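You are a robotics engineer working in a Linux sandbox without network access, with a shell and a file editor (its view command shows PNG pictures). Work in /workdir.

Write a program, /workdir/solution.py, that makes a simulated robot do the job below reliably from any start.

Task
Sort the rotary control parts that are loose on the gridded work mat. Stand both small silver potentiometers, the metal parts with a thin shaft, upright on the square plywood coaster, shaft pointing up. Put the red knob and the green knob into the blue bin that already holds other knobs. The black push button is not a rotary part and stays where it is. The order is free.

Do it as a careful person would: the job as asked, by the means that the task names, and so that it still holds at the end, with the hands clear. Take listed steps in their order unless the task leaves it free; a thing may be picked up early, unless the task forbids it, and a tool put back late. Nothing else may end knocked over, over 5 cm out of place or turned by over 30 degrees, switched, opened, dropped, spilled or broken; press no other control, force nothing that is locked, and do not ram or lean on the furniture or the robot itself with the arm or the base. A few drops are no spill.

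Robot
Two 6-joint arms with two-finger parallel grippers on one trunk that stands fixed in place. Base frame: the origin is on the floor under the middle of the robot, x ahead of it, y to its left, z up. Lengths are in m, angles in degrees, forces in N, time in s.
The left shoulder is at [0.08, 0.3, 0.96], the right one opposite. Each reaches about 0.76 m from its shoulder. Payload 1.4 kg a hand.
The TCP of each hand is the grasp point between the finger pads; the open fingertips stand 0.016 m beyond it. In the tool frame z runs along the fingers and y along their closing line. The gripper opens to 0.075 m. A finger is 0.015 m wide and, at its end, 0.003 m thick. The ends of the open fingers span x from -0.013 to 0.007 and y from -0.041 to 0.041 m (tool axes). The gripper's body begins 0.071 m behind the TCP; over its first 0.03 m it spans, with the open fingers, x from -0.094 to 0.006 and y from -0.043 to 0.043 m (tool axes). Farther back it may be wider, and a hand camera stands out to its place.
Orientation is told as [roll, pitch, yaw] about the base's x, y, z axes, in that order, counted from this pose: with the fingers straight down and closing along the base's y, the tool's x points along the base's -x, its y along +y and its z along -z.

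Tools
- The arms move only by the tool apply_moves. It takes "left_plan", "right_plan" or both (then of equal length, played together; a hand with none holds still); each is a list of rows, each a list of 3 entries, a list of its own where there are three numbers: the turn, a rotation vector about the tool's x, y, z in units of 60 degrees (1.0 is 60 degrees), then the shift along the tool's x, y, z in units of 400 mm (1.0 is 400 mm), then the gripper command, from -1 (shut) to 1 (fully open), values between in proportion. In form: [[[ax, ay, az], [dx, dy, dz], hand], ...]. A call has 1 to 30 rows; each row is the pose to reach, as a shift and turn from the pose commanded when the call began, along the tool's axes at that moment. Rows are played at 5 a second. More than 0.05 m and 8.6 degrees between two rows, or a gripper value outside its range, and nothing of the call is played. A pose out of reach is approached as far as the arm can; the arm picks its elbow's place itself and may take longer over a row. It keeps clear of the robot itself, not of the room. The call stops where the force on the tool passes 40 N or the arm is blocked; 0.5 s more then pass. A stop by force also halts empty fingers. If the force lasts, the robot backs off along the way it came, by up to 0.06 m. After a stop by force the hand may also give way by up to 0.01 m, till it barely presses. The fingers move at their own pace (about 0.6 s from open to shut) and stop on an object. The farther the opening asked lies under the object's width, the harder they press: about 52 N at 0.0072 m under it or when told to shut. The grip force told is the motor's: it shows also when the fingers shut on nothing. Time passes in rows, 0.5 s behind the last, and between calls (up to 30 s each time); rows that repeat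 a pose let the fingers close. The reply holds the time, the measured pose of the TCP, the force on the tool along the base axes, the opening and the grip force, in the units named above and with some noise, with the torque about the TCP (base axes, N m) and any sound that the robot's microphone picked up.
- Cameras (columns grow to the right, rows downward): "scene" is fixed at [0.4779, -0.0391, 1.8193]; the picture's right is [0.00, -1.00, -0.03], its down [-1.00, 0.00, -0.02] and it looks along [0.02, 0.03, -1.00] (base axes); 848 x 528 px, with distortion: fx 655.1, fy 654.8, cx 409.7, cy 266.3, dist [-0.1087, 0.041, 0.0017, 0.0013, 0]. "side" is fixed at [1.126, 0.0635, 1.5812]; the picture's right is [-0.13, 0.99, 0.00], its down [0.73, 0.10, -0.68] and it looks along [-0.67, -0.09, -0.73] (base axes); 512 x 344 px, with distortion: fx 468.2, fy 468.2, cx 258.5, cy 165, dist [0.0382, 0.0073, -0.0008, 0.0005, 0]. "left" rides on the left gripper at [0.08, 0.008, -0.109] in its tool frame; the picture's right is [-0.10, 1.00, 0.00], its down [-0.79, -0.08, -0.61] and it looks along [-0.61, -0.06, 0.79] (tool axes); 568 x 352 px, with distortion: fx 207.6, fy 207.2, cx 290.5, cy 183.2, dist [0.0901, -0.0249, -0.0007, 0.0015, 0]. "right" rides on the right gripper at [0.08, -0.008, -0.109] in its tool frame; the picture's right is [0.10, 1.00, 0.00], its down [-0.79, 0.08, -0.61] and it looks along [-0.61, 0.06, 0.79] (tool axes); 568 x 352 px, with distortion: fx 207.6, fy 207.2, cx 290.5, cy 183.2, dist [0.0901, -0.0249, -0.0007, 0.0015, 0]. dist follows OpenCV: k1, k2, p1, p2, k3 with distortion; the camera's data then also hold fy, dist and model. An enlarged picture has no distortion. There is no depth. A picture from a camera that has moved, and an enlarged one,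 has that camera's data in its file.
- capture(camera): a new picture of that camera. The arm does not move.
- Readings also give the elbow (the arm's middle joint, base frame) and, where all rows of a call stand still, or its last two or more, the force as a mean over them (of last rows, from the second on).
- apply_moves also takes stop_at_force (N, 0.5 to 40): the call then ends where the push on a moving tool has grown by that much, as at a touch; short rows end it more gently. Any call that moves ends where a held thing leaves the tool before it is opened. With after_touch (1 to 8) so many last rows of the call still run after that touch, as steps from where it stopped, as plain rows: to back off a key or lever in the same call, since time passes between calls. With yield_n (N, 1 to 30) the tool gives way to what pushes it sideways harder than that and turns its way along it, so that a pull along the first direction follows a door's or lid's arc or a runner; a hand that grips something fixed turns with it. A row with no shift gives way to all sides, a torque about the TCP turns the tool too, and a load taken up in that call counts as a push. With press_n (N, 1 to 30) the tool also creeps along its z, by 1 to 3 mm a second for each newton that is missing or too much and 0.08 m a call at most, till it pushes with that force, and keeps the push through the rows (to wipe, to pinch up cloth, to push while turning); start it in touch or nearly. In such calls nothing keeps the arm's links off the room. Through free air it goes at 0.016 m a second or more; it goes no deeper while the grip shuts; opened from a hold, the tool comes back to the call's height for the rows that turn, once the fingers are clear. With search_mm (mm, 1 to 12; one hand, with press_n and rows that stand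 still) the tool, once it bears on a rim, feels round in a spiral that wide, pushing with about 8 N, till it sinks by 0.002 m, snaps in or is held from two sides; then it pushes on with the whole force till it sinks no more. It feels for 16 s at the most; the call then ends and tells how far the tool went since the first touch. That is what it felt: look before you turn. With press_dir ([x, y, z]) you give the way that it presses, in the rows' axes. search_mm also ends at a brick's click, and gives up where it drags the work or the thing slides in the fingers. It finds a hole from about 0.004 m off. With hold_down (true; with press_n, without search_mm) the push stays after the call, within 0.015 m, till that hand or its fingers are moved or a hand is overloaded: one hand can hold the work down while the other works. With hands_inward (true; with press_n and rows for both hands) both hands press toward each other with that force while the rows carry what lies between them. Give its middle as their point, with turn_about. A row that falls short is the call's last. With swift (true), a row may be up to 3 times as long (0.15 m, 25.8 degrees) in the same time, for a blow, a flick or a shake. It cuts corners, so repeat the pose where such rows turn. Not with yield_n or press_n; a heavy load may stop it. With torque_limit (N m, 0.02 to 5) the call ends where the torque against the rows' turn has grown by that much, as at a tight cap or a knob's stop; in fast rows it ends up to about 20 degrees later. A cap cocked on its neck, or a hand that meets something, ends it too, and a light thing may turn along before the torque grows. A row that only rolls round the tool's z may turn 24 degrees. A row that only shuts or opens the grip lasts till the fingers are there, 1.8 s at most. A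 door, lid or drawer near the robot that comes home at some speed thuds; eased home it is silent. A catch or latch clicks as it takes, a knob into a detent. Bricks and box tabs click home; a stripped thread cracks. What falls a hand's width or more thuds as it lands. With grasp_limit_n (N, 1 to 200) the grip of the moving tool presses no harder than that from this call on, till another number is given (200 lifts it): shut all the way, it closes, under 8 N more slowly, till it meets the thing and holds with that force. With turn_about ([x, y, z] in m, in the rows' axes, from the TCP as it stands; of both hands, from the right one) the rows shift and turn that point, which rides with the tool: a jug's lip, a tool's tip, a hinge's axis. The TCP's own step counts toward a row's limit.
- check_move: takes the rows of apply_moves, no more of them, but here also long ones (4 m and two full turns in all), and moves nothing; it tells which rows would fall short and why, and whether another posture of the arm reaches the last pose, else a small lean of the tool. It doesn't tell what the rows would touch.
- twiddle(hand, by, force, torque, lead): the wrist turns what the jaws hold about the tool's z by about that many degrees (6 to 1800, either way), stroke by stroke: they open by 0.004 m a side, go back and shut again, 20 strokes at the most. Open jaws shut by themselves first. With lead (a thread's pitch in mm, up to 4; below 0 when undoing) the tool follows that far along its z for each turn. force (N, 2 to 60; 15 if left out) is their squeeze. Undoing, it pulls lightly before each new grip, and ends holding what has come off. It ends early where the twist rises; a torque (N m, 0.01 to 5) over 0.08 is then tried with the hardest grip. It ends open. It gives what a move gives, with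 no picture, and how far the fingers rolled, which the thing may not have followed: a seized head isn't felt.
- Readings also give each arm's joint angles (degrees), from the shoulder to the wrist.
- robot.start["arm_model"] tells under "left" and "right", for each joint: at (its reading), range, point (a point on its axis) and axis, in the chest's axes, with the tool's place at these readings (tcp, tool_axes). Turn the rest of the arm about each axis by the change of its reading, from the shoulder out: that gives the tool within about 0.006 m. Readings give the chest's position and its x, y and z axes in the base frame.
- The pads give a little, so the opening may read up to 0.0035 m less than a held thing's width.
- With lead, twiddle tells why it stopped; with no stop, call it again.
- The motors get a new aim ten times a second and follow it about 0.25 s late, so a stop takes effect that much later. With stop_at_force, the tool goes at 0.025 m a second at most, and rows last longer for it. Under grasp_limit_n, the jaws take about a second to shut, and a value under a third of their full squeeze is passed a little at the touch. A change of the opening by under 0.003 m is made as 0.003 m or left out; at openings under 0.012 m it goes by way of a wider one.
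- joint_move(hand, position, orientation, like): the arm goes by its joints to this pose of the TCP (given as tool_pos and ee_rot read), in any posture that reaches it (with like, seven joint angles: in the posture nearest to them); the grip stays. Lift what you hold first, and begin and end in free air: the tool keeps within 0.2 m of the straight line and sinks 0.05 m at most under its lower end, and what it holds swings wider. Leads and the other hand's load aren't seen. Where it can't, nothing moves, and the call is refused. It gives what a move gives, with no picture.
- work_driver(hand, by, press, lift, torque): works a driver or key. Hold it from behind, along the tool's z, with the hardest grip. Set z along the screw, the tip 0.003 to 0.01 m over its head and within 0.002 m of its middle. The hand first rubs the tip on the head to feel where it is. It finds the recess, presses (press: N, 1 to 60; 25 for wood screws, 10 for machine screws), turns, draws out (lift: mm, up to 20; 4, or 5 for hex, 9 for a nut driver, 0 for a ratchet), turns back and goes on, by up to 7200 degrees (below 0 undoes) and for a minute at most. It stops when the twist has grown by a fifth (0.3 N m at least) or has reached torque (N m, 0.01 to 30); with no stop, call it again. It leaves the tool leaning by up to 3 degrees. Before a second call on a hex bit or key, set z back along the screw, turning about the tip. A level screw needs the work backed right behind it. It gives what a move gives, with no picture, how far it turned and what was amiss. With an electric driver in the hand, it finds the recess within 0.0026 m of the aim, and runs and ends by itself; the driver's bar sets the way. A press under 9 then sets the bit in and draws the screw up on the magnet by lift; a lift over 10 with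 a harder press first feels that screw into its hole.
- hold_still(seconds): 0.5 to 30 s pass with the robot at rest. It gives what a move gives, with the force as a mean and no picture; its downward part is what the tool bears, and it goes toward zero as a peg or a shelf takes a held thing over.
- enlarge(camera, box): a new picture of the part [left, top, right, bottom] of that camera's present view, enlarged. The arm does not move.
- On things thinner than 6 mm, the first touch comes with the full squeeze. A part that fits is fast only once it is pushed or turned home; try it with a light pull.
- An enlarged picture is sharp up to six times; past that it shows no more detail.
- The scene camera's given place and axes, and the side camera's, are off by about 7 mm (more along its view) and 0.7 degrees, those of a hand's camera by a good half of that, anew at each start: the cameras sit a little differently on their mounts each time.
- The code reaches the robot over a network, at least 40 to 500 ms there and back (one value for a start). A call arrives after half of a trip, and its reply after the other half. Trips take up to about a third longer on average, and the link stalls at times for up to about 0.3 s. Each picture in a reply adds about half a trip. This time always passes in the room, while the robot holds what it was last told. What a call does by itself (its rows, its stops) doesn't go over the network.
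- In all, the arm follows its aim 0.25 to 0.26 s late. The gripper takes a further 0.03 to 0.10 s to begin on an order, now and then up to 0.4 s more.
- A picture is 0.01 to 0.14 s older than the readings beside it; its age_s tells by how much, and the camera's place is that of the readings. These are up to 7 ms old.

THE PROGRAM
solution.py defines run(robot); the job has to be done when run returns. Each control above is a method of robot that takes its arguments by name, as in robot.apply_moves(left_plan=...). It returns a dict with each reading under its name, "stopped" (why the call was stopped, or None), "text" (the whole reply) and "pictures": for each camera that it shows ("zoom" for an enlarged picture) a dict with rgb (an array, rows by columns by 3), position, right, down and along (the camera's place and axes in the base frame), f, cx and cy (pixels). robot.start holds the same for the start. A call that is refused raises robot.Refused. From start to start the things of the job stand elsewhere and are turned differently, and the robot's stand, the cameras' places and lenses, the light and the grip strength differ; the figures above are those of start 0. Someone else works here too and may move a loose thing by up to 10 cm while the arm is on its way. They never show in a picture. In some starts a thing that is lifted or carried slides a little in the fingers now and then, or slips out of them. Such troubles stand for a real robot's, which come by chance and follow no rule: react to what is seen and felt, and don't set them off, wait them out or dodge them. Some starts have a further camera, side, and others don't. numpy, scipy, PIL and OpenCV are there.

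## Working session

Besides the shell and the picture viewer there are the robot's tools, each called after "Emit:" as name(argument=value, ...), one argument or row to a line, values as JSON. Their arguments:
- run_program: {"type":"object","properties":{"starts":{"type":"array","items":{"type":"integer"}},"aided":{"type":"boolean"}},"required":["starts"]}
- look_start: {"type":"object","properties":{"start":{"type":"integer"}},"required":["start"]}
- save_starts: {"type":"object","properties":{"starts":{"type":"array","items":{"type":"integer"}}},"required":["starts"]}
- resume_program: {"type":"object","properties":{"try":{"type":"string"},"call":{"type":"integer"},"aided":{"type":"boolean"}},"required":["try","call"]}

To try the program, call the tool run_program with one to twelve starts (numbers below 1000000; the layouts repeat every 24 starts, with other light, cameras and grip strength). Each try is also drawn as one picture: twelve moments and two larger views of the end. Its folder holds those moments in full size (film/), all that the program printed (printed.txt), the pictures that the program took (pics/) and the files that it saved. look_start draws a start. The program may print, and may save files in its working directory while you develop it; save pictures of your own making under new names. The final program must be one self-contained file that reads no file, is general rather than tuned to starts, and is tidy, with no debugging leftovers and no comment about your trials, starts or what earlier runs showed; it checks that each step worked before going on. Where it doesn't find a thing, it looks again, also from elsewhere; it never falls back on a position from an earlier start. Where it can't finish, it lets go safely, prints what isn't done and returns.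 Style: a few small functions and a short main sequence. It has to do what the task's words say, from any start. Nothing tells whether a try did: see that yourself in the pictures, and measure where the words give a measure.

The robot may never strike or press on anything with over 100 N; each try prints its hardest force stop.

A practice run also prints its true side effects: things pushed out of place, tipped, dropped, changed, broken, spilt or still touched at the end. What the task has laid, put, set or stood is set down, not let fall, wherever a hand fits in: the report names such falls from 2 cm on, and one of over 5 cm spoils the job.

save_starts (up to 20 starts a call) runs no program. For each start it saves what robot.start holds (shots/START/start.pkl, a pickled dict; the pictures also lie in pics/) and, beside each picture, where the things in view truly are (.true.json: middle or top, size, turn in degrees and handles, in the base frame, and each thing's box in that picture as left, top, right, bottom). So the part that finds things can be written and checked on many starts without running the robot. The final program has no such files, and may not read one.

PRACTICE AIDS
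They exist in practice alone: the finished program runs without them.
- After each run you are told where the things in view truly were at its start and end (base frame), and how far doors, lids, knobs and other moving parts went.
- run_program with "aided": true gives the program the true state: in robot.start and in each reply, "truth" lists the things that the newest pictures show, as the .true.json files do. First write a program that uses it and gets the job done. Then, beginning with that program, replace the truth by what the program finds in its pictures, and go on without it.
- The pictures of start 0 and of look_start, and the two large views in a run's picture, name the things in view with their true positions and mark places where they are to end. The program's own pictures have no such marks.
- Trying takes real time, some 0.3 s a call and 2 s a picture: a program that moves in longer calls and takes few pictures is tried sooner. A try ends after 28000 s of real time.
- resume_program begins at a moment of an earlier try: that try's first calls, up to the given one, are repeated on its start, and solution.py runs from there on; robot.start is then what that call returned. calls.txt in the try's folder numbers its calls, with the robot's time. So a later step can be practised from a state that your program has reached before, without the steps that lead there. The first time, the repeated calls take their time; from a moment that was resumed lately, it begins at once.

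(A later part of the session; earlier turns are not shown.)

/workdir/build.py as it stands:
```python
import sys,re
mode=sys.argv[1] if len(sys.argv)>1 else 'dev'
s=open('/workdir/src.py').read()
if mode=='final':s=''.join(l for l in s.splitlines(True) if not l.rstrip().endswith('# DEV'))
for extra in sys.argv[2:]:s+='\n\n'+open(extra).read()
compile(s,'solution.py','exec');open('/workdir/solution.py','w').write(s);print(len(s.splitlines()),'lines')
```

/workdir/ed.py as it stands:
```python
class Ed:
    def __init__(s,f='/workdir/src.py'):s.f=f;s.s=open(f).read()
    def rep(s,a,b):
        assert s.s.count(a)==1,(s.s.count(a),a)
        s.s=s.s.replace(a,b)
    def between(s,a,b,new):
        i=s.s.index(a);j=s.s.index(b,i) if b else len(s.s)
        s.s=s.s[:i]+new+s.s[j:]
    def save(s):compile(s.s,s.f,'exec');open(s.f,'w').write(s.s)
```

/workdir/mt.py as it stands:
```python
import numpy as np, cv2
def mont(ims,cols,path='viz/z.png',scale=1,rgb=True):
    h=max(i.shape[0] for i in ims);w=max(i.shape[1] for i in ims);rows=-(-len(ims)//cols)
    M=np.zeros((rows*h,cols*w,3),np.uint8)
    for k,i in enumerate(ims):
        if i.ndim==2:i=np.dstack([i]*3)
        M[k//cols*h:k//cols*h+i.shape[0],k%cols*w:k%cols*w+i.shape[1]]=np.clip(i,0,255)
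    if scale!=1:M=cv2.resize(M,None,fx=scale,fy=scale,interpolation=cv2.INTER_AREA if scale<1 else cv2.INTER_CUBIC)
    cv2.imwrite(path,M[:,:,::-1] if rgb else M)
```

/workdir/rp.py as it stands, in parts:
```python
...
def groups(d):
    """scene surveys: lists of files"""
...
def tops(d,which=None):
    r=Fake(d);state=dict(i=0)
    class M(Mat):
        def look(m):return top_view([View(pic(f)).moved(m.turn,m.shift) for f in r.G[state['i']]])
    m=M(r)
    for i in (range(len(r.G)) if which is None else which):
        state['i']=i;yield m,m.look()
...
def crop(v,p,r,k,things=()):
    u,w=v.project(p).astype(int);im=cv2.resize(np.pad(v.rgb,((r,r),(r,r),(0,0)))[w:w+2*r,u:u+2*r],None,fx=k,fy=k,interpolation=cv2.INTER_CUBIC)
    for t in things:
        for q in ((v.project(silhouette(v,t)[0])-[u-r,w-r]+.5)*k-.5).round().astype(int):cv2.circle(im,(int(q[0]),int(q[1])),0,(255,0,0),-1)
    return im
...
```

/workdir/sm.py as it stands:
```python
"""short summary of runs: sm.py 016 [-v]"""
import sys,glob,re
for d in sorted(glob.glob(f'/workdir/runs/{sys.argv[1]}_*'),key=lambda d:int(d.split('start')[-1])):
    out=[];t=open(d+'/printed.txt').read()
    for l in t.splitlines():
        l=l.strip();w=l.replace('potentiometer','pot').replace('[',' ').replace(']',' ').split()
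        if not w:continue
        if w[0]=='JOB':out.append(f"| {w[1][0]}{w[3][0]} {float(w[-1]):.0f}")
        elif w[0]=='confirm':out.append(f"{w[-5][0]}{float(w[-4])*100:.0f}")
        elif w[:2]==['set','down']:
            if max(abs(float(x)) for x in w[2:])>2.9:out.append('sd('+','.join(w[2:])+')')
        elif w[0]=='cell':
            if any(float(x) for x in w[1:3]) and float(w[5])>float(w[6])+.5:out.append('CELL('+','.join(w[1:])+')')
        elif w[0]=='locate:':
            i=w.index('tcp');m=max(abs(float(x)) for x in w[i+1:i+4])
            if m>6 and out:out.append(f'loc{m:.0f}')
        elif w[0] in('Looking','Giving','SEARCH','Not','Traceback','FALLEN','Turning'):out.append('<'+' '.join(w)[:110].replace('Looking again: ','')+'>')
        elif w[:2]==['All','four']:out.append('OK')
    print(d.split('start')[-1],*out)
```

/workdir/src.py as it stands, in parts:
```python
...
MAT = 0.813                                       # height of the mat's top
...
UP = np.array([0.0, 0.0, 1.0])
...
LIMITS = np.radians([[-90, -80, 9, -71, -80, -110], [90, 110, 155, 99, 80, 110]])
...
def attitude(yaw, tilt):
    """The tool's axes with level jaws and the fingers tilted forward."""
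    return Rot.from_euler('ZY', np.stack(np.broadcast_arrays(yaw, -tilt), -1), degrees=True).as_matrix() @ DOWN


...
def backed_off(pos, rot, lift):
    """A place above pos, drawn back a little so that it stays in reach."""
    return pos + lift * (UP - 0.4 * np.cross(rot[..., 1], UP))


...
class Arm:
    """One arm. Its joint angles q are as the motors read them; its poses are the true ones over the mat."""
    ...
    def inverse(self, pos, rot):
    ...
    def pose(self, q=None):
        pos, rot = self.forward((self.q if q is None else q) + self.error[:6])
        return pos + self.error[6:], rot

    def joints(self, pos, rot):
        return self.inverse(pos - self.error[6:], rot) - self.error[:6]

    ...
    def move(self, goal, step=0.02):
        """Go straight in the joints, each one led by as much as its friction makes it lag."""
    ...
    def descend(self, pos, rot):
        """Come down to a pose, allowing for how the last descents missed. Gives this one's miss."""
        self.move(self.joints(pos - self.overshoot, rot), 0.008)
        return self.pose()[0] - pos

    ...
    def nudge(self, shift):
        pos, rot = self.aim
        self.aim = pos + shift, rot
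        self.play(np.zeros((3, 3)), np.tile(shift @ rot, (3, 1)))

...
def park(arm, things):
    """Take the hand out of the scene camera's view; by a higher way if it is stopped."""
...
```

Emit:
run_program(
  starts=[144,145,150,121],
  aided=true,
)

```text
start 144: the program ran to its end; ended at 664 s after 260 calls; force stops 0; side effects: none; picture: runs/019_start144/film.png
truly, at the start (base frame, m): potentiometer middle [0.555, 0.0, 0.824], turned -115.0 degrees; plywood coaster middle [0.62, 0.239, 0.815], turned -132.0 degrees; potentiometer middle [0.602, 0.151, 0.824], turned 122.0 degrees; molded knob middle [0.553, -0.275, 0.819], turned -22.0 degrees; bin for knobs top [0.705, -0.221, 0.816], turned -90.0 degrees; molded knob middle [0.533, -0.174, 0.819], turned -163.0 degrees; molded knob middle [0.634, -0.255, 0.822], turned -94.0 degrees; molded knob middle [0.634, -0.217, 0.822], turned -87.0 degrees; molded knob middle [0.634, -0.18, 0.822], turned -94.0 degrees; molded knob middle [0.67, -0.253, 0.822], turned -91.0 degrees; molded knob middle [0.67, -0.217, 0.822], turned -88.0 degrees; molded knob middle [0.67, -0.18, 0.822], turned -90.0 degrees; arcade button middle [0.555, -0.041, 0.823], turned -90.0 degrees; bin for knobs middle [0.705, -0.221, 0.858], turned -90.0 degrees; middle cabinet first drawer middle [0.697, 0.4, 0.595], slid to 0.0 (shut 0.0, open 0.383)
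truly, at the end (base frame, m): potentiometer middle [0.611, 0.244, 0.829], turned 61.0 degrees; plywood coaster middle [0.62, 0.239, 0.815], turned -131.0 degrees; potentiometer middle [0.646, 0.241, 0.829], turned -166.0 degrees; molded knob middle [0.738, -0.218, 0.822], turned -28.0 degrees; bin for knobs top [0.705, -0.221, 0.816], turned -90.0 degrees; molded knob middle [0.705, -0.22, 0.822], turned -174.0 degrees; molded knob middle [0.634, -0.255, 0.822], turned -94.0 degrees; molded knob middle [0.634, -0.217, 0.822], turned -87.0 degrees; molded knob middle [0.634, -0.18, 0.822], turned -94.0 degrees; molded knob middle [0.67, -0.253, 0.822], turned -91.0 degrees; molded knob middle [0.67, -0.217, 0.822], turned -88.0 degrees; molded knob middle [0.67, -0.18, 0.822], turned -90.0 degrees; arcade button middle [0.555, -0.041, 0.823], turned -90.0 degrees
truly, parts that move: middle cabinet first drawer slides from 0 (shut) to 383 (open) mm: 0 at the start, 0 to 0 on the way, 0 at the end; wide cabinet first drawer slides from 0 (shut) to 317 (open) mm: 0 at the start, 0 to 0 on the way, 0 at the end; middle cabinet second drawer slides from 0 (shut) to 383 (open) mm: 0 at the start, 0 to 0 on the way, 0 at the end

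start 145: the program ran to its end; ended at 662 s after 264 calls; force stops 0; side effects: none; picture: runs/019_start145/film.png
truly, at the start (base frame, m): potentiometer middle [0.543, 0.178, 0.824], turned -95.0 degrees; plywood coaster middle [0.719, 0.246, 0.815], turned -117.0 degrees; potentiometer middle [0.593, 0.245, 0.824], turned -131.0 degrees; molded knob middle [0.527, -0.096, 0.819], turned -19.0 degrees; bin for knobs top [0.705, -0.186, 0.816], turned -90.0 degrees; molded knob middle [0.618, -0.088, 0.819], turned 143.0 degrees; molded knob middle [0.634, -0.22, 0.822], turned -94.0 degrees; molded knob middle [0.634, -0.182, 0.822], turned -87.0 degrees; molded knob middle [0.634, -0.145, 0.822], turned -94.0 degrees; molded knob middle [0.67, -0.218, 0.822], turned -91.0 degrees; molded knob middle [0.67, -0.182, 0.822], turned -88.0 degrees; molded knob middle [0.67, -0.145, 0.822], turned -90.0 degrees; bin for knobs middle [0.705, -0.186, 0.858], turned -90.0 degrees; arcade button middle [0.555, -0.006, 0.823], turned -90.0 degrees; middle cabinet first drawer middle [0.697, 0.35, 0.595], slid to 0.0 (shut 0.0, open 0.383); wide cabinet first drawer middle [0.684, -0.26, 0.543], slid to 0.0 (shut 0.0, open 0.317)
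truly, at the end (base frame, m): potentiometer middle [0.711, 0.272, 0.829], turned 47.0 degrees; plywood coaster middle [0.719, 0.246, 0.815], turned -117.0 degrees; potentiometer middle [0.707, 0.225, 0.829], turned -158.0 degrees; molded knob middle [0.701, -0.188, 0.822], turned -43.0 degrees; bin for knobs top [0.705, -0.186, 0.816], turned -90.0 degrees; molded knob middle [0.741, -0.187, 0.822], turned 179.0 degrees; molded knob middle [0.634, -0.22, 0.822], turned -94.0 degrees; molded knob middle [0.634, -0.182, 0.822], turned -87.0 degrees; molded knob middle [0.67, -0.218, 0.822], turned -91.0 degrees; molded knob middle [0.634, -0.145, 0.822], turned -94.0 degrees; molded knob middle [0.67, -0.182, 0.822], turned -88.0 degrees
truly, parts that move: middle cabinet first drawer slides from 0 (shut) to 383 (open) mm: 0 at the start, 0 to 0 on the way, 0 at the end; wide cabinet first drawer slides from 0 (shut) to 317 (open) mm: 0 at the start, 0 to 0 on the way, 0 at the end; middle cabinet second drawer slides from 0 (shut) to 383 (open) mm: 0 at the start, 0 to 0 on the way, 0 at the end

start 150: the program ran to its end; ended at 598 s after 233 calls; force stops 0; side effects: none; picture: runs/019_start150/film.png
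truly, at the start (base frame, m): potentiometer middle [0.604, 0.074, 0.824], turned 174.0 degrees; plywood coaster middle [0.515, 0.205, 0.815], turned 150.0 degrees; potentiometer middle [0.536, 0.339, 0.824], turned -74.0 degrees; molded knob middle [0.551, -0.109, 0.819], turned -25.0 degrees; bin for knobs top [0.685, -0.13, 0.816], turned -90.0 degrees; molded knob middle [0.507, -0.005, 0.819], turned -147.0 degrees; molded knob middle [0.614, -0.164, 0.822], turned -94.0 degrees; molded knob middle [0.614, -0.126, 0.822], turned -87.0 degrees; arcade button middle [0.535, 0.05, 0.823], turned -90.0 degrees; molded knob middle [0.65, -0.162, 0.822], turned -91.0 degrees; molded knob middle [0.614, -0.089, 0.822], turned -94.0 degrees; molded knob middle [0.65, -0.126, 0.822], turned -88.0 degrees; molded knob middle [0.65, -0.089, 0.822], turned -90.0 degrees; bin for knobs middle [0.685, -0.13, 0.858], turned -90.0 degrees; gridded work mat middle [0.765, 0.115, 0.811], turned -90.0 degrees
truly, at the end (base frame, m): potentiometer middle [0.514, 0.214, 0.829], turned 13.0 degrees; plywood coaster middle [0.515, 0.205, 0.815], turned 150.0 degrees; potentiometer middle [0.523, 0.179, 0.829], turned 15.0 degrees; molded knob middle [0.68, -0.129, 0.822], turned -30.0 degrees; bin for knobs top [0.685, -0.13, 0.816], turned -90.0 degrees; molded knob middle [0.715, -0.128, 0.822], turned -177.0 degrees; molded knob middle [0.614, -0.164, 0.822], turned -94.0 degrees; arcade button middle [0.535, 0.05, 0.823], turned -90.0 degrees; molded knob middle [0.614, -0.126, 0.822], turned -87.0 degrees; molded knob middle [0.65, -0.162, 0.822], turned -91.0 degrees; molded knob middle [0.614, -0.089, 0.822], turned -94.0 degrees
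truly, parts that move: wide cabinet first drawer slides from 0 (shut) to 317 (open) mm: 0 at the start, 0 to 0 on the way, 0 at the end; middle cabinet first drawer slides from 0 (shut) to 383 (open) mm: 0 at the start, 0 to 0 on the way, 0 at the end; middle cabinet second drawer slides from 0 (shut) to 383 (open) mm: 0 at the start, 0 to 0 on the way, 0 at the end

start 121: the program ran to its end; ended at 666 s after 264 calls; force stops 0; side effects: pot meter s2 tipped; picture: runs/019_start121/film.png
truly, at the start (base frame, m): potentiometer middle [0.543, 0.178, 0.824], turned -95.0 degrees; plywood coaster middle [0.719, 0.246, 0.815], turned -117.0 degrees; potentiometer middle [0.593, 0.245, 0.824], turned -131.0 degrees; molded knob middle [0.527, -0.096, 0.819], turned -19.0 degrees; bin for knobs top [0.705, -0.186, 0.816], turned -90.0 degrees; molded knob middle [0.618, -0.088, 0.819], turned 143.0 degrees; molded knob middle [0.634, -0.22, 0.822], turned -94.0 degrees; molded knob middle [0.634, -0.182, 0.822], turned -87.0 degrees; molded knob middle [0.634, -0.145, 0.822], turned -94.0 degrees; molded knob middle [0.67, -0.218, 0.822], turned -91.0 degrees; molded knob middle [0.67, -0.182, 0.822], turned -88.0 degrees; molded knob middle [0.67, -0.145, 0.822], turned -90.0 degrees; arcade button middle [0.555, -0.006, 0.823], turned -90.0 degrees; bin for knobs middle [0.705, -0.186, 0.858], turned -90.0 degrees; middle cabinet first drawer middle [0.697, 0.35, 0.595], slid to 0.0 (shut 0.0, open 0.383); wide cabinet first drawer middle [0.684, -0.26, 0.543], slid to 0.0 (shut 0.0, open 0.317)
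truly, at the end (base frame, m): potentiometer middle [0.692, 0.235, 0.829], turned -164.0 degrees; plywood coaster middle [0.719, 0.246, 0.815], turned -116.0 degrees; potentiometer middle [0.54, 0.301, 0.821], turned -36.0 degrees; molded knob middle [0.699, -0.187, 0.822], turned -42.0 degrees; bin for knobs top [0.705, -0.186, 0.816], turned -90.0 degrees; molded knob middle [0.742, -0.186, 0.822], turned 178.0 degrees; middle cabinet first drawer middle [0.697, 0.35, 0.595], slid to 0.0 (shut 0.0, open 0.383); arcade button middle [0.555, -0.006, 0.823], turned -90.0 degrees; gridded work mat middle [0.785, 0.059, 0.811], turned -90.0 degrees; molded knob middle [0.634, -0.22, 0.822], turned -94.0 degrees; middle cabinet second drawer middle [0.697, 0.35, 0.484], slid to 0.0 (shut 0.0, open 0.383); molded knob middle [0.634, -0.182, 0.822], turned -87.0 degrees; molded knob middle [0.67, -0.218, 0.822], turned -91.0 degrees; molded knob middle [0.634, -0.145, 0.822], turned -94.0 degrees; molded knob middle [0.67, -0.182, 0.822], turned -88.0 degrees
truly, parts that move: middle cabinet first drawer slides from 0 (shut) to 383 (open) mm: 0 at the start, 0 to 0 on the way, 0 at the end; wide cabinet first drawer slides from 0 (shut) to 317 (open) mm: 0 at the start, 0 to 0 on the way, 0 at the end; middle cabinet second drawer slides from 0 (shut) to 383 (open) mm: 0 at the start, 0 to 0 on the way, 0 at the end
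```

```bash
cd /workdir; python sm.py 019; grep -E "pots|fallen|JOB|SEARCH|Looking|set down|grip" runs/019_start121/printed.txt | sed 's/  */ /g' | cut -c1-170 | tail -32 | head -22
cat > t11.py <<'E'
from rp import *
from mt import mont
d='runs/019_start121';G=groups(d);ims=[];src.LOG=lambda *a:0
for m,top in tops(d,range(len(G)-4,len(G))):
    ims.append(crop(top,np.array([.547,.30,MAT+.009]),55,3))
mont(ims,4)
E
python t11.py
```

```text
121 p42 p41 <FALLEN laid> | rk 4 k48 b55 | rk 9 k59 <the right hand does not settle.> | rk 8 k59 b48 | lp 103 p33 <the left arm was stopped: stopped in row 2 (left hand): the held thing left the tool; the comma> | lp 9 p40 | lp 2 p29 c55 | lp 107 p21 <the left hand does not settle.> | lp 106 p28 <the left arm is held back.> <Giving up: the left arm is held back.> <Not in place: second pot>
144 p43 p40 <FALLEN laid> | rk 4 k54 b52 | rk 3 k55 b38 | lp 106 p14 loc8 sd(-1.4,-0.7,-4.1) | lp 9 p35 | lp 1 p41 c58 | lp 169 p16 | lp 10 p37 | lp 1 p35 c64 OK
145 p39 p47 <FALLEN laid> | rk 4 k48 b48 | rk 9 k59 b27 | rp 13 loc7 p23 | rp 6 p44 sd(3.,0.6,1.1) | lp 2 p34 loc7 c57 sd(2.3,-0.6,3.5) | lp 27 p28 | lp 2 p32 c56 OK
150 CELL(0.,-0.0249,0.,5,2.23,0.37,0.32) loc8 p47 p39 <FALLEN laid> | rk 4 k55 b55 | rk 2 k56 b55 | lp 8 p24 | lp 1 p47 c64 sd(-3.9,1.7,-0.2) | lp 104 p53 | lp 8 p36 sd(-3.4,-0.9,-1.2) | lp 1 p50 c65 OK
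left_grip_force: 0.0
right_gripper_width: 0.035
right_grip_force: 0.1
Looking again: the left arm was stopped: stopped in row 2 (left hand): the held thing left the tool; the commanded pose is now the measured one.
 grip 0.036 w 0.036 0.0 at [0.5598 0.2072 0.8328] F [-0.6, -0.3, 0.2]
 pots []
 fallen [0.5455 0.2183 0.813 ] 140 0.63
 fallen [0.5927 0.2973 0.813 ] 20 0.6
JOB left first potentiometer [0.5455 0.2183 0.813 ] -> [0.525 0.27 0.813] 9.2074
 grip 0 w 0.0146 30.5 at [0.5397 0.2256 0.8306] F [-3.3, -0.7, 0.2]
 set down [-1. 1.4 0.4]
 grip 0.036 w 0.0355 0.1 at [0.5242 0.2657 0.8312] F [-1.0, 0.9, 0.8]
 pots [(0.5234, 0.2671, 0.813, 0.94, 0.49)]
 fallen [0.5927 0.2973 0.813 ] 20 0.6
 fallen [ 0.5254 -0.1028 0.813 ] 160 0.19
JOB left first potentiometer [0.5234 0.2671 0.813 ] -> [0.6935 0.2376 0.818 ] 1.5737
 grip 0 w 0.0044 32.1 at [0.5188 0.267 0.8406] F [-4.2, -0.3, 0.5]
 set down [-0. -0.5 -0. ]
 grip 0.024 w 0.0245 0.0 at [0.6883 0.2376 0.8436] F [-4.3, 0.3, 0.1]
 pots [(0.6928, 0.2358, 0.818, 0.95, 0.43)]
 fallen [0.5927 0.2973 0.813 ] 20 0.6
 fallen [ 0.5254 -0.1021 0.813 ] 160 0.19
```

View /workdir/viz/z.png

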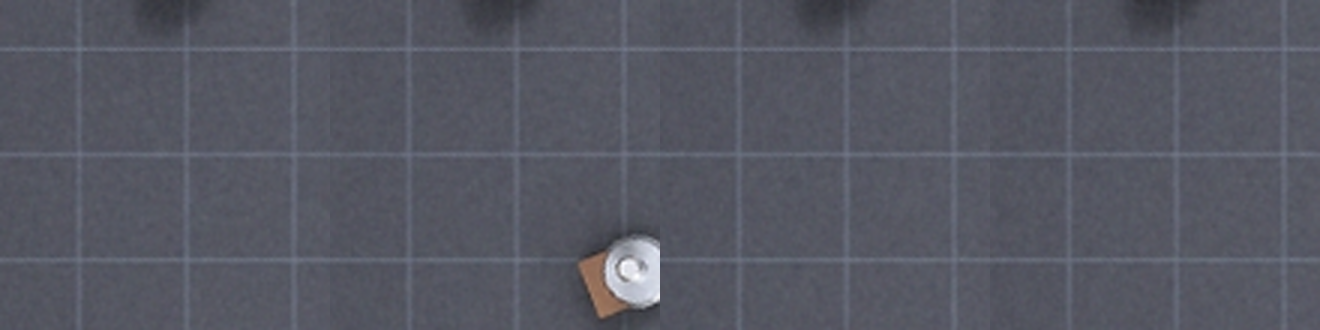

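```bash
cd /workdir && grep -nE "JOB|Looking|Giving|move|righting left|locate" runs/019_start121/printed.txt | sed 's/  */ /g' | cut -c1-170 | tail -48; grep -n -B22 "right hand does not settle" runs/019_start121/printed.txt | sed 's/  */ /g' | cut -c1-150
```

```text
310: move 11 to [0.6751 0.2396 0.8756] err [ 0.4 1.3 -1. ] bend 42 F [-7.3, -0.1, 0.1] w 0.0044 t 512.7
313: locate: camera [-1. -2.4 -3.4] tcp [-1.1 -2.4 -4.2] dq [-0.4 -0.5 -0.3 -1.9 1.4 0.7] [-12.8 -0.5 -5. ]
315: move 5 to [0.683 0.2383 0.8593] err [ 0.4 -0.2 0.9] bend 38 F [-6.7, 1.2, 0.3] w 0.0044 t 515.1
316: move 4 to [0.6872 0.2382 0.845 ] err [-0.2 -0.3 0.6] bend 38 F [-5.6, 0.0, 0.4] w 0.0044 t 516.7
319: move 8 to [0.6751 0.2396 0.8756] err [-0.1 -0. 0.4] bend 42 F [6.1, -0.7, -0.9] w 0.0245 t 521.1
321: move 11 to [0.6252 0.2439 0.8761] err [-1.3 -1.5 1. ] bend 66 F [5.2, -0.2, 0.0] w 0.0245 t 524.6
322: move 37 to [0.3 0.38 0.94] err [ 0.7 -1.1 2.3] bend 99 F [3.3, 0.2, 0.9] w 0.0245 t 533.4
332: righting left 20 pick 2.8569 (-70, 40) place 3.2267 (90, 40) [0.525 0.33 0.813] up -0.2 -0.98
334:JOB left second potentiometer [0.5927 0.2973 0.813 ] -> [0.525 0.33 0.813] 107.0836
336: move 42 to [0.5346 0.3131 0.8813] err [-1.3 0.1 -1.3] bend 52 F [-7.3, -2.5, -0.8] w 0.0456 t 553.7
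337: move 14 to [0.5866 0.3139 0.8613] err [-0.5 0.9 1.2] bend 20 F [-2.4, -0.1, 1.3] w 0.0456 t 557.3
340: locate: camera [ 1.2 2.5 -0.1] tcp [1.8 2.7 0. ] dq [ 0.1 -0.4 -0.4 -2. 1.4 0.4] [-11.2 -2.2 -4.8]
342: move 11 to [0.5908 0.3025 0.8316] err [1.4 0. 8.6] bend 30 F [3.4, 1.1, 0.3] w 0.0456 t 560.8
343: move 7 to [0.5888 0.3079 0.8453] err [ 0.5 -0.7 -1.1] bend 26 F [-2.7, -1.1, 0.6] w 0.0456 t 563.0
344: move 5 to [0.5901 0.3026 0.8272] err [-1.5 1.3 0.8] bend 30 F [2.5, 2.2, 3.7] w 0.0452 t 564.7
345: move 5 to [0.5888 0.3079 0.8453] err [ 0.6 -0.7 2.8] bend 27 F [0.9, -0.4, -1.6] w 0.0456 t 566.5
346: move 5 to [0.5911 0.302 0.8288] err [-0.8 0.1 0.4] bend 30 F [0.2, 1.5, 1.9] w 0.0456 t 568.3
347: move 6 to [0.5888 0.3079 0.8453] err [-0.2 -0.9 -4.6] bend 26 F [-0.1, -0.7, -0.5] w 0.0456 t 570.3
348: move 5 to [0.5913 0.3022 0.8298] err [-0.5 0.9 6. ] bend 27 F [1.3, 0.4, 1.2] w 0.0456 t 572.1
349: move 4 to [0.5888 0.3079 0.8453] err [ 0.4 -0.1 1.3] bend 25 F [6.1, 1.2, -1.9] w 0.0456 t 573.7
350: move 6 to [0.5913 0.302 0.8275] err [-0.2 0.1 0.5] bend 30 F [-1.4, 0.7, 2.5] w 0.0456 t 575.7
351: move 6 to [0.5888 0.3079 0.8453] err [0.4 0.3 1.1] bend 26 F [0.9, 0.1, -1.9] w 0.0456 t 577.6
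352: move 5 to [0.5911 0.3023 0.8291] err [-0.8 0.6 -0.9] bend 29 F [7.9, 3.0, 3.4] w 0.0454 t 579.4
353:Looking again: the left hand does not settle.
355: move 9 to [0.5866 0.3142 0.8581] err [0.3 0.1 1.4] bend 24 F [0.6, -0.9, -2.6] w 0.036 t 584.0
357: move 14 to [0.5348 0.3137 0.8795] err [-0.1 0.5 0.5] bend 53 F [5.7, 0.5, -0.5] w 0.036 t 588.0
358: move 42 to [0.3 0.38 0.94] err [ 1.5 -0.2 1.6] bend 99 F [3.5, -0.2, 0.8] w 0.036 t 597.7
368: righting left 20 pick 2.79 (-70, 32) place 2.6501 (90, 32) [0.525 0.33 0.813] up -0.2 -0.98
370:JOB left second potentiometer [0.5913 0.298 0.813 ] -> [0.525 0.33 0.813] 106.4401
372: move 43 to [0.5333 0.315 0.8818] err [-1. 1.3 -0.7] bend 48 F [-4.4, -0.7, 0.1] w 0.0461 t 617.6
373: move 17 to [0.5856 0.3135 0.8618] err [ 0.7 -0. 0.9] bend 13 F [4.4, 0.2, -0.2] w 0.0461 t 621.9
376: locate: camera [-3.5 -0.5 -2.7] tcp [-3.6 -0.4 -3.1] dq [ 0.1 0.2 -1.1 -1.7 1.5 0.5] [-15.3 -2.6 -5.9]
378: move 8 to [0.5904 0.3017 0.8312] err [-2.1 0.3 -2.2] bend 18 F [-5.5, -0.4, 0.1] w 0.0461 t 624.8
379: move 9 to [0.5878 0.3075 0.8458] err [-1. -0.8 -8.9] bend 8 F [3.8, -0.4, -0.1] w 0.0461 t 627.4
380: move 7 to [0.5911 0.3018 0.8326] err [-0.5 0.3 5.8] bend 15 F [-12.3, -1.2, 0.1] w 0.0461 t 629.8
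381: move 7 to [0.5878 0.3075 0.8458] err [ 0.6 -1. -2.7] bend 11 F [5.4, 0.7, 0.8] w 0.0461 t 631.9
382: move 6 to [0.5907 0.3018 0.8293] err [ 2.4 0.6 13.6] bend 15 F [-4.2, 0.3, -0.1] w 0.0461 t 633.9
383: move 7 to [0.5878 0.3075 0.8458] err [-2.3 0.4 -6.3] bend 12 F [-6.6, -1.5, -0.1] w 0.0461 t 636.3
384: move 9 to [0.589 0.3017 0.8268] err [0.5 0.4 8.1] bend 19 F [-10.6, -1.5, -1.2] w 0.0461 t 638.9
385: move 10 to [0.5878 0.3075 0.8458] err [-0.4 0.3 -4.8] bend 10 F [4.7, -0.1, 1.0] w 0.0461 t 641.7
386: move 10 to [0.5891 0.3018 0.8268] err [1.7 1.1 8. ] bend 19 F [-12.9, -1.8, 0.0] w 0.0461 t 644.5
387: move 10 to [0.5878 0.3075 0.8458] err [-2.2 -0.5 -9.7] bend 12 F [5.6, -0.3, -0.2] w 0.0461 t 647.2
388: move 9 to [0.5886 0.3014 0.8268] err [1.6 1.1 6.1] bend 19 F [1.5, 1.3, -0.8] w 0.0461 t 649.8
390: move 22 to [0.5841 0.3133 0.8613] err [-18.5 -2.9 -28.4] bend 8 F [3.1, 0.4, 0.7] w 0.0209 t 657.8
391:Looking again: the left arm is held back.
393: move 3 to [0.5841 0.3133 0.8613] err [-20.5 -2.3 -27.9] bend 7 F [-0.6, -0.5, 0.2] w 0.0209 t 660.1
395: move 8 to [0.5551 0.3209 0.866 ] err [-18.7 -4.5 -20.8] bend 17 F [-4.5, -1.1, -0.9] w 0.0359 t 664.9
396:Giving up: the left arm is held back.
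127- righting right 20 pick inf (-120, -24) place 3.8894 (-120, -24) [ 0.525 -0.33 0.813] up -0.2 0.9209
128- left red knob cost inf inf (-60, 0) (-60, 0) [-0.0009 -0.022 0.017 ]
129- right red knob cost 6.6744 2.1998 (-36, 52) (0, 50) [0.035 0.0001 0.003 ]
130-JOB right red knob [ 0.6195 -0.0867 0.813 ] -> [ 0.7409 -0.1841 0.816 ] 8.8742
131- route cost 0.5363 via [ 0.2998 -0.3796 0.9415] [ 0.4952 -0.1335 0.8799]
132- move 57 to [ 0.4952 -0.1335 0.8799] err [ 0.3 0.9 -0.8] bend 84 F [-3.1, -3.7, 0.4] w 0.042 t 232.5
133- move 23 to [ 0.6039 -0.0754 0.8599] err [ 0.2 -0.6 0.4] bend 33 F [-6.8, -4.8, -0.5] w 0.042 t 237.9
134- grid [1066 1533] 0.94 turn [ 0.08 0.01 -0.17] h 0.0504
135- cell [0. 0. 0.] 3 [1.02 0.24 0.2 ]
136- locate: camera [ 2.5 1.2 -0.4] tcp [ 2.3 0.9 -0.5] dq [ 0.7 0.5 0.6 1.2 -0.4 3.8] [9. 0.8 2.9]
137- confirm red knob 0.59 [-0.4 0. 0. ]
138- move 8 to [ 0.6137 -0.0825 0.8303] err [-1.8 -0.9 -3.6] bend 36 F [-6.9, -4.2, 2.0] w 0.042 t 240.8
139- move 5 to [ 0.6087 -0.0792 0.8439] err [1.9 1.5 5.1] bend 35 F [5.6, 3.8, -1.7] w 0.042 t 242.6
140- move 5 to [ 0.6143 -0.082 0.8319] err [-3. -0.8 -4.5] bend 36 F [-4.9, -2.0, 0.6] w 0.042 t 244.3
141- move 4 to [ 0.6087 -0.0792 0.8439] err [1.7 0.7 5.6] bend 36 F [1.4, 0.2, -1.1] w 0.042 t 245.9
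142- move 5 to [ 0.6153 -0.0819 0.8331] err [1.7 0.6 0.8] bend 34 F [-1.1, -0.7, -0.4] w 0.042 t 247.7
143- move 6 to [ 0.6087 -0.0792 0.8439] err [-0.8 0.1 -1.9] bend 37 F [6.6, 3.2, -1.5] w 0.042 t 249.7
144- move 4 to [ 0.6134 -0.0825 0.8311] err [0.1 0.1 0.9] bend 36 F [-5.0, -2.8, 0.9] w 0.042 t 251.3
145- move 4 to [ 0.6087 -0.0792 0.8439] err [0.8 1.1 3.4] bend 36 F [-1.8, -2.7, -1.6] w 0.042 t 252.9
146- move 5 to [ 0.6132 -0.0825 0.8301] err [-2. -0.9 -3.2] bend 37 F [-7.2, -4.1, 0.4] w 0.042 t 254.7
147- move 5 to [ 0.6087 -0.0792 0.8439] err [1.1 1.7 4.6] bend 36 F [11.3, 7.9, -0.3] w 0.042 t 256.4
148- move 5 to [ 0.6142 -0.0821 0.8316] err [2. 0.1 2.4] bend 35 F [3.0, 2.8, 0.4] w 0.042 t 258.2
149:Looking again: the right hand does not settle.
```

```bash
cd /workdir && cat > p.py <<'E'
from ed import Ed
e=Ed()
e.rep("""    def inverse(self, pos, rot):
""","""    def inverse(self, pos, rot):
        \"\"\"The joint angles for a pose; if it is too far, for the nearest one at its height.\"\"\"
""")
e.rep("""        bend = np.arccos(np.clip((out ** 2""","""        out = np.minimum(out, np.sqrt(np.maximum(REACH ** 2 - up ** 2, 0)))
        bend = np.arccos(np.clip((out ** 2""")
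e.rep("HAND = np.array(","REACH = 0.5152                                    # of the first two, with the elbow still a little bent\nHAND = np.array(")
e.rep("        path[:, 2] = np.maximum(path[:, 2], 0.8 * LIMITS[0, 2])\n","")
e.save()
E
python p.py; python -c "
import numpy as np
print(np.degrees(np.arccos((.5152**2-.264**2-.2522**2)/(2*.264*.2522))))"
cat > t15.py <<'E'
import glob,re,sys,numpy as np
from collections import Counter
P=[];S=[];E=[]
for d in [x for a in sys.argv[1:] for x in sorted(glob.glob(f'runs/{a}_*'))]:
    n=None
    for l in open(d+'/printed.txt'):
        w=l.replace('[',' ').replace(']',' ').split()
        if not w:continue
        if w[0]=='confirm' and w[1] not in('bin','coaster'):n=0;errs=[]
        elif w[0]=='move' and n is not None:
            n+=1;errs.append([float(x) for x in w[7:10]]+[float(w[11])])
        elif w[0] in('grip','Looking') and n is not None:
            if n:P.append((n+1)//2);E+=[e+[k] for k,e in enumerate(errs[::2])]
            n=None
        elif w[:2]==['set','down']:S.append([float(x) for x in w[2:5]])
print(sorted(Counter(P).items()));S=np.array(S);E=np.array(E)
print('set down',len(S),S.mean(0).round(1),S.std(0).round(1),S.min(0),S.max(0))
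for a,b in((0,20),(20,30),(30,40),(40,55),(55,150)):
    for f in (0,1):
        k=(E[:,3]>=a)&(E[:,3]<b)&((E[:,4]>0)==f)
        if k.any():print(a,b,'retry' if f else 'first',k.sum(),E[k,:3].mean(0).round(1),E[k,:3].std(0).round(1))
E
python t15.py 016 018 019
```

```text
7.135795714178975
[(1, 89), (2, 20), (3, 8), (4, 1), (6, 3)]
set down 96 [ 0.2 -0.3 -0.3] [1.5 1.  1.9] [ -3.9  -2.7 -11.8] [3.7 2.6 3.5]
0 20 first 2 [-0.6  0.5  0. ] [1.6 0.2 2.2]
0 20 retry 5 [1.1 0.7 8.3] [1.  0.3 2.8]
20 30 first 5 [ 1.3 -0.2  5.3] [1.2 0.7 5.7]
20 30 retry 8 [0.6 0.4 2.9] [1.2 0.5 2. ]
30 40 first 21 [-0.2  0.   0.1] [1.2 1.1 2.3]
30 40 retry 14 [0.3 0.1 0.7] [1.7 1.1 2.2]
40 55 first 21 [-0.2  0.2  0.3] [1.  0.7 1.1]
40 55 retry 4 [-0.3  0.5 -0.7] [0.8 0.3 0.6]
55 150 first 72 [-0.7  0.  -1.1] [1.  0.8 1. ]
55 150 retry 23 [-0.6 -0.  -1. ] [1.1 0.8 1. ]
```

```bash
cd /workdir && cat > e7.py <<'E'
def run(robot):
    global LOG
    LOG = lambda *a: 0
    rng = np.random.default_rng(1)
    for hand in ('left', 'right'):
        arm = Arm(robot, hand)
        for bend in (14, 20, 26, 32, 38, 60):
            for rep in range(3):
                rot = attitude(arm.side * rng.uniform(-10, 25), rng.uniform(40, 54))
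                xs = np.c_[np.arange(0.5, 0.8, 0.001), np.full(300, (0.33 + rep * 0.03) * arm.side), np.full(300, 0.87)]
                q = arm.joints(xs, np.tile(rot, (300, 1, 1)))
                pos = xs[np.abs(np.degrees(q[:, 2]) - bend).argmin()]
                arm.move(arm.joints(pos + [-0.08, 0, 0.08], rot))
                arm.move(arm.joints(backed_off(pos, rot, 0.03), rot))
                out = []
                miss = arm.descend(pos, rot)
                out.append(miss)
                arm.nudge(-0.004 * UP)
                out.append(arm.pose()[0] - pos - miss)
                for k in range(2):
                    arm.move(arm.joints(backed_off(pos, rot, 0.014), rot), 0.008)
                    out.append(arm.descend(pos, rot))
                for k in range(2):
                    arm.move(arm.joints(pos, rot) + np.radians([0, -4, 4, -1, 0, 0]), 0.008)
                    out.append(arm.descend(pos, rot))
                print('DATA', bend, *(np.array(out).ravel() * 1e3).round(1))
        park(arm, [])
    print(' ' * 3000)
E
python build.py dev e7.py
```

```text
1070 lines
```

Emit:
run_program(
  starts=[121,133],
  aided=true,
)

```text
start 121: the program crashed; ended at 1 s after 1 calls; force stops 0; side effects: none; picture: runs/020_start121/film.png
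truly, at the start (base frame, m): potentiometer middle [0.543, 0.178, 0.824], turned -95.0 degrees; plywood coaster middle [0.719, 0.246, 0.815], turned -117.0 degrees; potentiometer middle [0.593, 0.245, 0.824], turned -131.0 degrees; molded knob middle [0.527, -0.096, 0.819], turned -19.0 degrees; bin for knobs top [0.705, -0.186, 0.816], turned -90.0 degrees; molded knob middle [0.618, -0.088, 0.819], turned 143.0 degrees; molded knob middle [0.634, -0.22, 0.822], turned -94.0 degrees; molded knob middle [0.634, -0.182, 0.822], turned -87.0 degrees; molded knob middle [0.634, -0.145, 0.822], turned -94.0 degrees; molded knob middle [0.67, -0.218, 0.822], turned -91.0 degrees; molded knob middle [0.67, -0.182, 0.822], turned -88.0 degrees; molded knob middle [0.67, -0.145, 0.822], turned -90.0 degrees; arcade button middle [0.555, -0.006, 0.823], turned -90.0 degrees; bin for knobs middle [0.705, -0.186, 0.858], turned -90.0 degrees; middle cabinet first drawer middle [0.697, 0.35, 0.595], slid to 0.0 (shut 0.0, open 0.383); wide cabinet first drawer middle [0.684, -0.26, 0.543], slid to 0.0 (shut 0.0, open 0.317)
truly, at the end (base frame, m): potentiometer middle [0.543, 0.178, 0.824], turned -95.0 degrees; plywood coaster middle [0.719, 0.246, 0.815], turned -117.0 degrees; potentiometer middle [0.593, 0.245, 0.824], turned -131.0 degrees; molded knob middle [0.527, -0.096, 0.819], turned -19.0 degrees; bin for knobs top [0.705, -0.186, 0.816], turned -90.0 degrees; molded knob middle [0.618, -0.088, 0.819], turned 143.0 degrees; molded knob middle [0.634, -0.22, 0.822], turned -94.0 degrees; molded knob middle [0.634, -0.182, 0.822], turned -87.0 degrees; molded knob middle [0.634, -0.145, 0.822], turned -94.0 degrees; molded knob middle [0.67, -0.218, 0.822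], turned -91.0 degrees; molded knob middle [0.67, -0.182, 0.822], turned -88.0 degrees; molded knob middle [0.67, -0.145, 0.822], turned -90.0 degrees; arcade button middle [0.555, -0.006, 0.823], turned -90.0 degrees; bin for knobs middle [0.705, -0.186, 0.858], turned -90.0 degrees; middle cabinet first drawer middle [0.697, 0.35, 0.595], slid to 0.0 (shut 0.0, open 0.383); wide cabinet first drawer middle [0.684, -0.26, 0.543], slid to 0.0 (shut 0.0, open 0.317)
truly, parts that move: middle cabinet first drawer slides from 0 (shut) to 383 (open) mm: 0 at the start, 0 to 0 on the way, 0 at the end; wide cabinet first drawer slides from 0 (shut) to 317 (open) mm: 0 at the start, 0 to 0 on the way, 0 at the end
Traceback (most recent call last):
  File "solution.py", line 1052, in run
    xs = np.c_[np.arange(0.5, 0.8, 0.001), np.full(300, (0.33 + rep * 0.03) * arm.side), np.full(300, 0.87)]
         ~~~~~^^^^^^^^^^^^^^^^^^^^^^^^^^^^^^^^^^^^^^^^^^^^^^^^^^^^^^^^^^^^^^^^^^^^^^^^^^^^^^^^^^^^^^^^^^^^^^
ValueError: all the input array dimensions except for the concatenation axis must match exactly, but along dimension 0, the array at index 0 has size 301 and the array at index 1 has size 300

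start 133: the program crashed; ended at 1 s after 1 calls; force stops 0; side effects: none; picture: runs/020_start133/film.png
truly, at the start (base frame, m): potentiometer middle [0.534, -0.054, 0.824], turned -19.0 degrees; plywood coaster middle [0.7, 0.058, 0.815], turned 38.0 degrees; potentiometer middle [0.589, 0.107, 0.824], turned 172.0 degrees; molded knob middle [0.581, -0.132, 0.819], turned 23.0 degrees; bin for knobs top [0.716, -0.18, 0.816], turned -90.0 degrees; molded knob middle [0.666, -0.041, 0.819], turned -60.0 degrees; molded knob middle [0.645, -0.214, 0.822], turned -94.0 degrees; molded knob middle [0.645, -0.176, 0.822], turned -87.0 degrees; molded knob middle [0.645, -0.139, 0.822], turned -94.0 degrees; molded knob middle [0.681, -0.212, 0.822], turned -91.0 degrees; molded knob middle [0.681, -0.176, 0.822], turned -88.0 degrees; molded knob middle [0.681, -0.139, 0.822], turned -90.0 degrees; arcade button middle [0.566, 0.0, 0.823], turned -90.0 degrees; bin for knobs middle [0.716, -0.18, 0.858], turned -90.0 degrees
truly, at the end (base frame, m): potentiometer middle [0.534, -0.054, 0.824], turned -19.0 degrees; plywood coaster middle [0.7, 0.058, 0.815], turned 38.0 degrees; potentiometer middle [0.589, 0.107, 0.824], turned 172.0 degrees; molded knob middle [0.581, -0.132, 0.819], turned 23.0 degrees; bin for knobs top [0.716, -0.18, 0.816], turned -90.0 degrees; molded knob middle [0.666, -0.041, 0.819], turned -60.0 degrees; molded knob middle [0.645, -0.214, 0.822], turned -94.0 degrees; molded knob middle [0.645, -0.176, 0.822], turned -87.0 degrees; molded knob middle [0.645, -0.139, 0.822], turned -94.0 degrees; molded knob middle [0.681, -0.212, 0.822], turned -91.0 degrees; molded knob middle [0.681, -0.176, 0.822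], turned -88.0 degrees; molded knob middle [0.681, -0.139, 0.822], turned -90.0 degrees; arcade button middle [0.566, 0.0, 0.823], turned -90.0 degrees; bin for knobs middle [0.716, -0.18, 0.858], turned -90.0 degrees
Traceback (most recent call last):
  File "solution.py", line 1052, in run
    xs = np.c_[np.arange(0.5, 0.8, 0.001), np.full(300, (0.33 + rep * 0.03) * arm.side), np.full(300, 0.87)]
         ~~~~~^^^^^^^^^^^^^^^^^^^^^^^^^^^^^^^^^^^^^^^^^^^^^^^^^^^^^^^^^^^^^^^^^^^^^^^^^^^^^^^^^^^^^^^^^^^^^^
ValueError: all the input array dimensions except for the concatenation axis must match exactly, but along dimension 0, the array at index 0 has size 301 and the array at index 1 has size 300
```

```bash
cd /workdir && sed -i 's/np.arange(0.5, 0.8, 0.001)/np.linspace(0.5, 0.8, 300)/' e7.py && python build.py dev e7.py && cat > fake.py <<'E'
# kinematic stand-in to catch crashes in experiments
import pickle,runpy,numpy as np
from scipy.spatial.transform import Rotation as Rot
D=np.diag([-1.,1,-1])
class R:
    Refused=KeyError
    def __init__(s):s.start=pickle.load(open('shots/0/start.pkl','rb'));s.r=dict(s.start);s.r['stopped']=None
    def joint_move(s,**k):return s.r
    def apply_moves(s,**k):
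        for h in('left','right'):
            if h+'_plan' in k:
                t,d,g=k[h+'_plan'][-1];rot=Rot.from_euler('xyz',s.r[h+'_ee_rot'],degrees=True).as_matrix()@D
                s.r[h+'_tool_pos']=np.array(s.r[h+'_tool_pos'])+rot@np.array(d)*.4
                s.r[h+'_ee_rot']=Rot.from_matrix(rot@Rot.from_rotvec(np.radians(np.array(t)*60)).as_matrix()@D).as_euler('xyz',degrees=True)
        return s.r
runpy.run_path('solution.py')['run'](R())
E
python fake.py | head -3 | cut -c1-150
```

```text
1070 lines
DATA 14 -0.5 1.7 -5.9 -0.0 0.0 -4.0 -0.5 1.7 -5.9 -0.5 1.7 -5.9 -0.5 1.7 -5.9 -0.5 1.7 -5.9
DATA 14 1.5 -2.4 -4.2 0.0 0.0 -4.0 -0.3 -2.6 -5.8 -0.3 -2.6 -5.8 -0.3 -2.6 -5.8 -0.3 -2.6 -5.8
DATA 14 1.2 1.9 -4.2 0.0 0.0 -4.0 1.2 1.9 -4.2 1.2 1.9 -4.2 -0.7 1.6 -5.6 -0.7 1.6 -5.6
```

Emit:
run_program(
  starts=[121,133],
  aided=true,
)

```text
start 121: the program ran to its end; ended at 1033 s after 441 calls; force stops 0; side effects: none; picture: runs/021_start121/film.png
truly, at the start (base frame, m): potentiometer middle [0.543, 0.178, 0.824], turned -95.0 degrees; plywood coaster middle [0.719, 0.246, 0.815], turned -117.0 degrees; potentiometer middle [0.593, 0.245, 0.824], turned -131.0 degrees; molded knob middle [0.527, -0.096, 0.819], turned -19.0 degrees; bin for knobs top [0.705, -0.186, 0.816], turned -90.0 degrees; molded knob middle [0.618, -0.088, 0.819], turned 143.0 degrees; molded knob middle [0.634, -0.22, 0.822], turned -94.0 degrees; molded knob middle [0.634, -0.182, 0.822], turned -87.0 degrees; molded knob middle [0.634, -0.145, 0.822], turned -94.0 degrees; molded knob middle [0.67, -0.218, 0.822], turned -91.0 degrees; molded knob middle [0.67, -0.182, 0.822], turned -88.0 degrees; molded knob middle [0.67, -0.145, 0.822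], turned -90.0 degrees; arcade button middle [0.555, -0.006, 0.823], turned -90.0 degrees; bin for knobs middle [0.705, -0.186, 0.858], turned -90.0 degrees; middle cabinet first drawer middle [0.697, 0.35, 0.595], slid to 0.0 (shut 0.0, open 0.383); wide cabinet first drawer middle [0.684, -0.26, 0.543], slid to 0.0 (shut 0.0, open 0.317)
truly, at the end (base frame, m): potentiometer middle [0.543, 0.178, 0.824], turned -95.0 degrees; plywood coaster middle [0.719, 0.246, 0.815], turned -117.0 degrees; potentiometer middle [0.593, 0.245, 0.824], turned -131.0 degrees; molded knob middle [0.527, -0.096, 0.819], turned -19.0 degrees; bin for knobs top [0.705, -0.186, 0.816], turned -90.0 degrees; molded knob middle [0.618, -0.088, 0.819], turned 143.0 degrees; molded knob middle [0.634, -0.22, 0.822], turned -94.0 degrees; molded knob middle [0.634, -0.182, 0.822], turned -87.0 degrees; molded knob middle [0.67, -0.218, 0.822], turned -91.0 degrees; molded knob middle [0.634, -0.145, 0.822], turned -94.0 degrees; molded knob middle [0.67, -0.182, 0.822], turned -88.0 degrees
truly, parts that move: middle cabinet first drawer slides from 0 (shut) to 383 (open) mm: 0 at the start, 0 to 0 on the way, 0 at the end; wide cabinet first drawer slides from 0 (shut) to 317 (open) mm: 0 at the start, 0 to 0 on the way, 0 at the end

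start 133: the program ran to its end; ended at 1025 s after 441 calls; force stops 0; side effects: none; picture: runs/021_start133/film.png
truly, at the start (base frame, m): potentiometer middle [0.534, -0.054, 0.824], turned -19.0 degrees; plywood coaster middle [0.7, 0.058, 0.815], turned 38.0 degrees; potentiometer middle [0.589, 0.107, 0.824], turned 172.0 degrees; molded knob middle [0.581, -0.132, 0.819], turned 23.0 degrees; bin for knobs top [0.716, -0.18, 0.816], turned -90.0 degrees; molded knob middle [0.666, -0.041, 0.819], turned -60.0 degrees; molded knob middle [0.645, -0.214, 0.822], turned -94.0 degrees; molded knob middle [0.645, -0.176, 0.822], turned -87.0 degrees; molded knob middle [0.645, -0.139, 0.822], turned -94.0 degrees; molded knob middle [0.681, -0.212, 0.822], turned -91.0 degrees; molded knob middle [0.681, -0.176, 0.822], turned -88.0 degrees; molded knob middle [0.681, -0.139, 0.822], turned -90.0 degrees; arcade button middle [0.566, 0.0, 0.823], turned -90.0 degrees; bin for knobs middle [0.716, -0.18, 0.858], turned -90.0 degrees
truly, at the end (base frame, m): potentiometer middle [0.534, -0.054, 0.824], turned -19.0 degrees; plywood coaster middle [0.7, 0.058, 0.815], turned 38.0 degrees; potentiometer middle [0.589, 0.107, 0.824], turned 172.0 degrees; molded knob middle [0.581, -0.132, 0.819], turned 23.0 degrees; bin for knobs top [0.716, -0.18, 0.816], turned -90.0 degrees; molded knob middle [0.666, -0.041, 0.819], turned -60.0 degrees; molded knob middle [0.645, -0.214, 0.822], turned -94.0 degrees; molded knob middle [0.645, -0.176, 0.822], turned -87.0 degrees; molded knob middle [0.681, -0.212, 0.822], turned -91.0 degrees; molded knob middle [0.645, -0.139, 0.822], turned -94.0 degrees; molded knob middle [0.681,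 -0.176, 0.822], turned -88.0 degrees
truly, parts that move: middle cabinet first drawer slides from 0 (shut) to 383 (open) mm: 0 at the start, 0 to 0 on the way, 0 at the end; wide cabinet first drawer slides from 0 (shut) to 317 (open) mm: 0 at the start, 0 to 0 on the way, 0 at the end; end cabinet first drawer slides from 0 (shut) to 383 (open) mm: 0 at the start, 0 to 0 on the way, 0 at the end
```

```bash
cd /workdir && cat > t16.py <<'E'
import glob,numpy as np
D=np.array([[float(x) for x in l.split()[1:]] for f in glob.glob('runs/021_*/printed.txt') for l in open(f) if l.startswith('DATA')])
for b in np.unique(D[:,0]):
    d=D[D[:,0]==b,1:].reshape(-1,6,3)
    f=lambda a:f"{a.mean():5.1f}±{a.std():.1f}"
    print(int(b),'first z',f(d[:,0,2]),'| nudge x',f(d[:,1,0]),'z',f(d[:,1,2]),'| retry z',f(d[:,2:4,2]),'rep',f(d[:,3,2]-d[:,2,2]),'| joint z',f(d[:,4:6,2]),'x',f(d[:,4:6,0]),'rep',f(d[:,5,2]-d[:,4,2]))
E
python t16.py
```

```text
14 first z   1.7±1.4 | nudge x   0.7±1.3 z  -4.1±3.0 | retry z   0.3±5.3 rep  -0.7±7.7 | joint z   1.2±1.5 x  -0.0±0.8 rep   0.3±2.5
20 first z   1.6±1.3 | nudge x   1.8±0.9 z  -1.6±1.8 | retry z   1.3±1.6 rep  -0.8±1.9 | joint z   1.3±1.1 x  -0.4±0.8 rep   0.5±1.6
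26 first z   1.1±0.7 | nudge x   1.4±0.5 z  -1.3±1.9 | retry z   1.5±2.0 rep   0.7±2.5 | joint z   1.4±1.1 x  -0.4±0.8 rep  -0.2±1.6
32 first z   0.7±0.9 | nudge x   2.1±0.9 z  -0.5±1.7 | retry z   0.8±1.4 rep  -0.4±1.3 | joint z   0.4±0.9 x  -0.6±1.0 rep   0.5±1.2
38 first z   0.5±1.1 | nudge x   2.2±0.6 z  -0.6±1.3 | retry z   0.8±0.9 rep  -0.3±1.2 | joint z   0.4±0.8 x  -0.8±0.8 rep   0.5±1.2
60 first z  -0.2±0.8 | nudge x   1.9±0.3 z  -1.4±0.8 | retry z  -0.4±0.9 rep  -0.3±0.9 | joint z  -0.2±0.6 x  -0.7±0.7 rep   0.2±0.8
```

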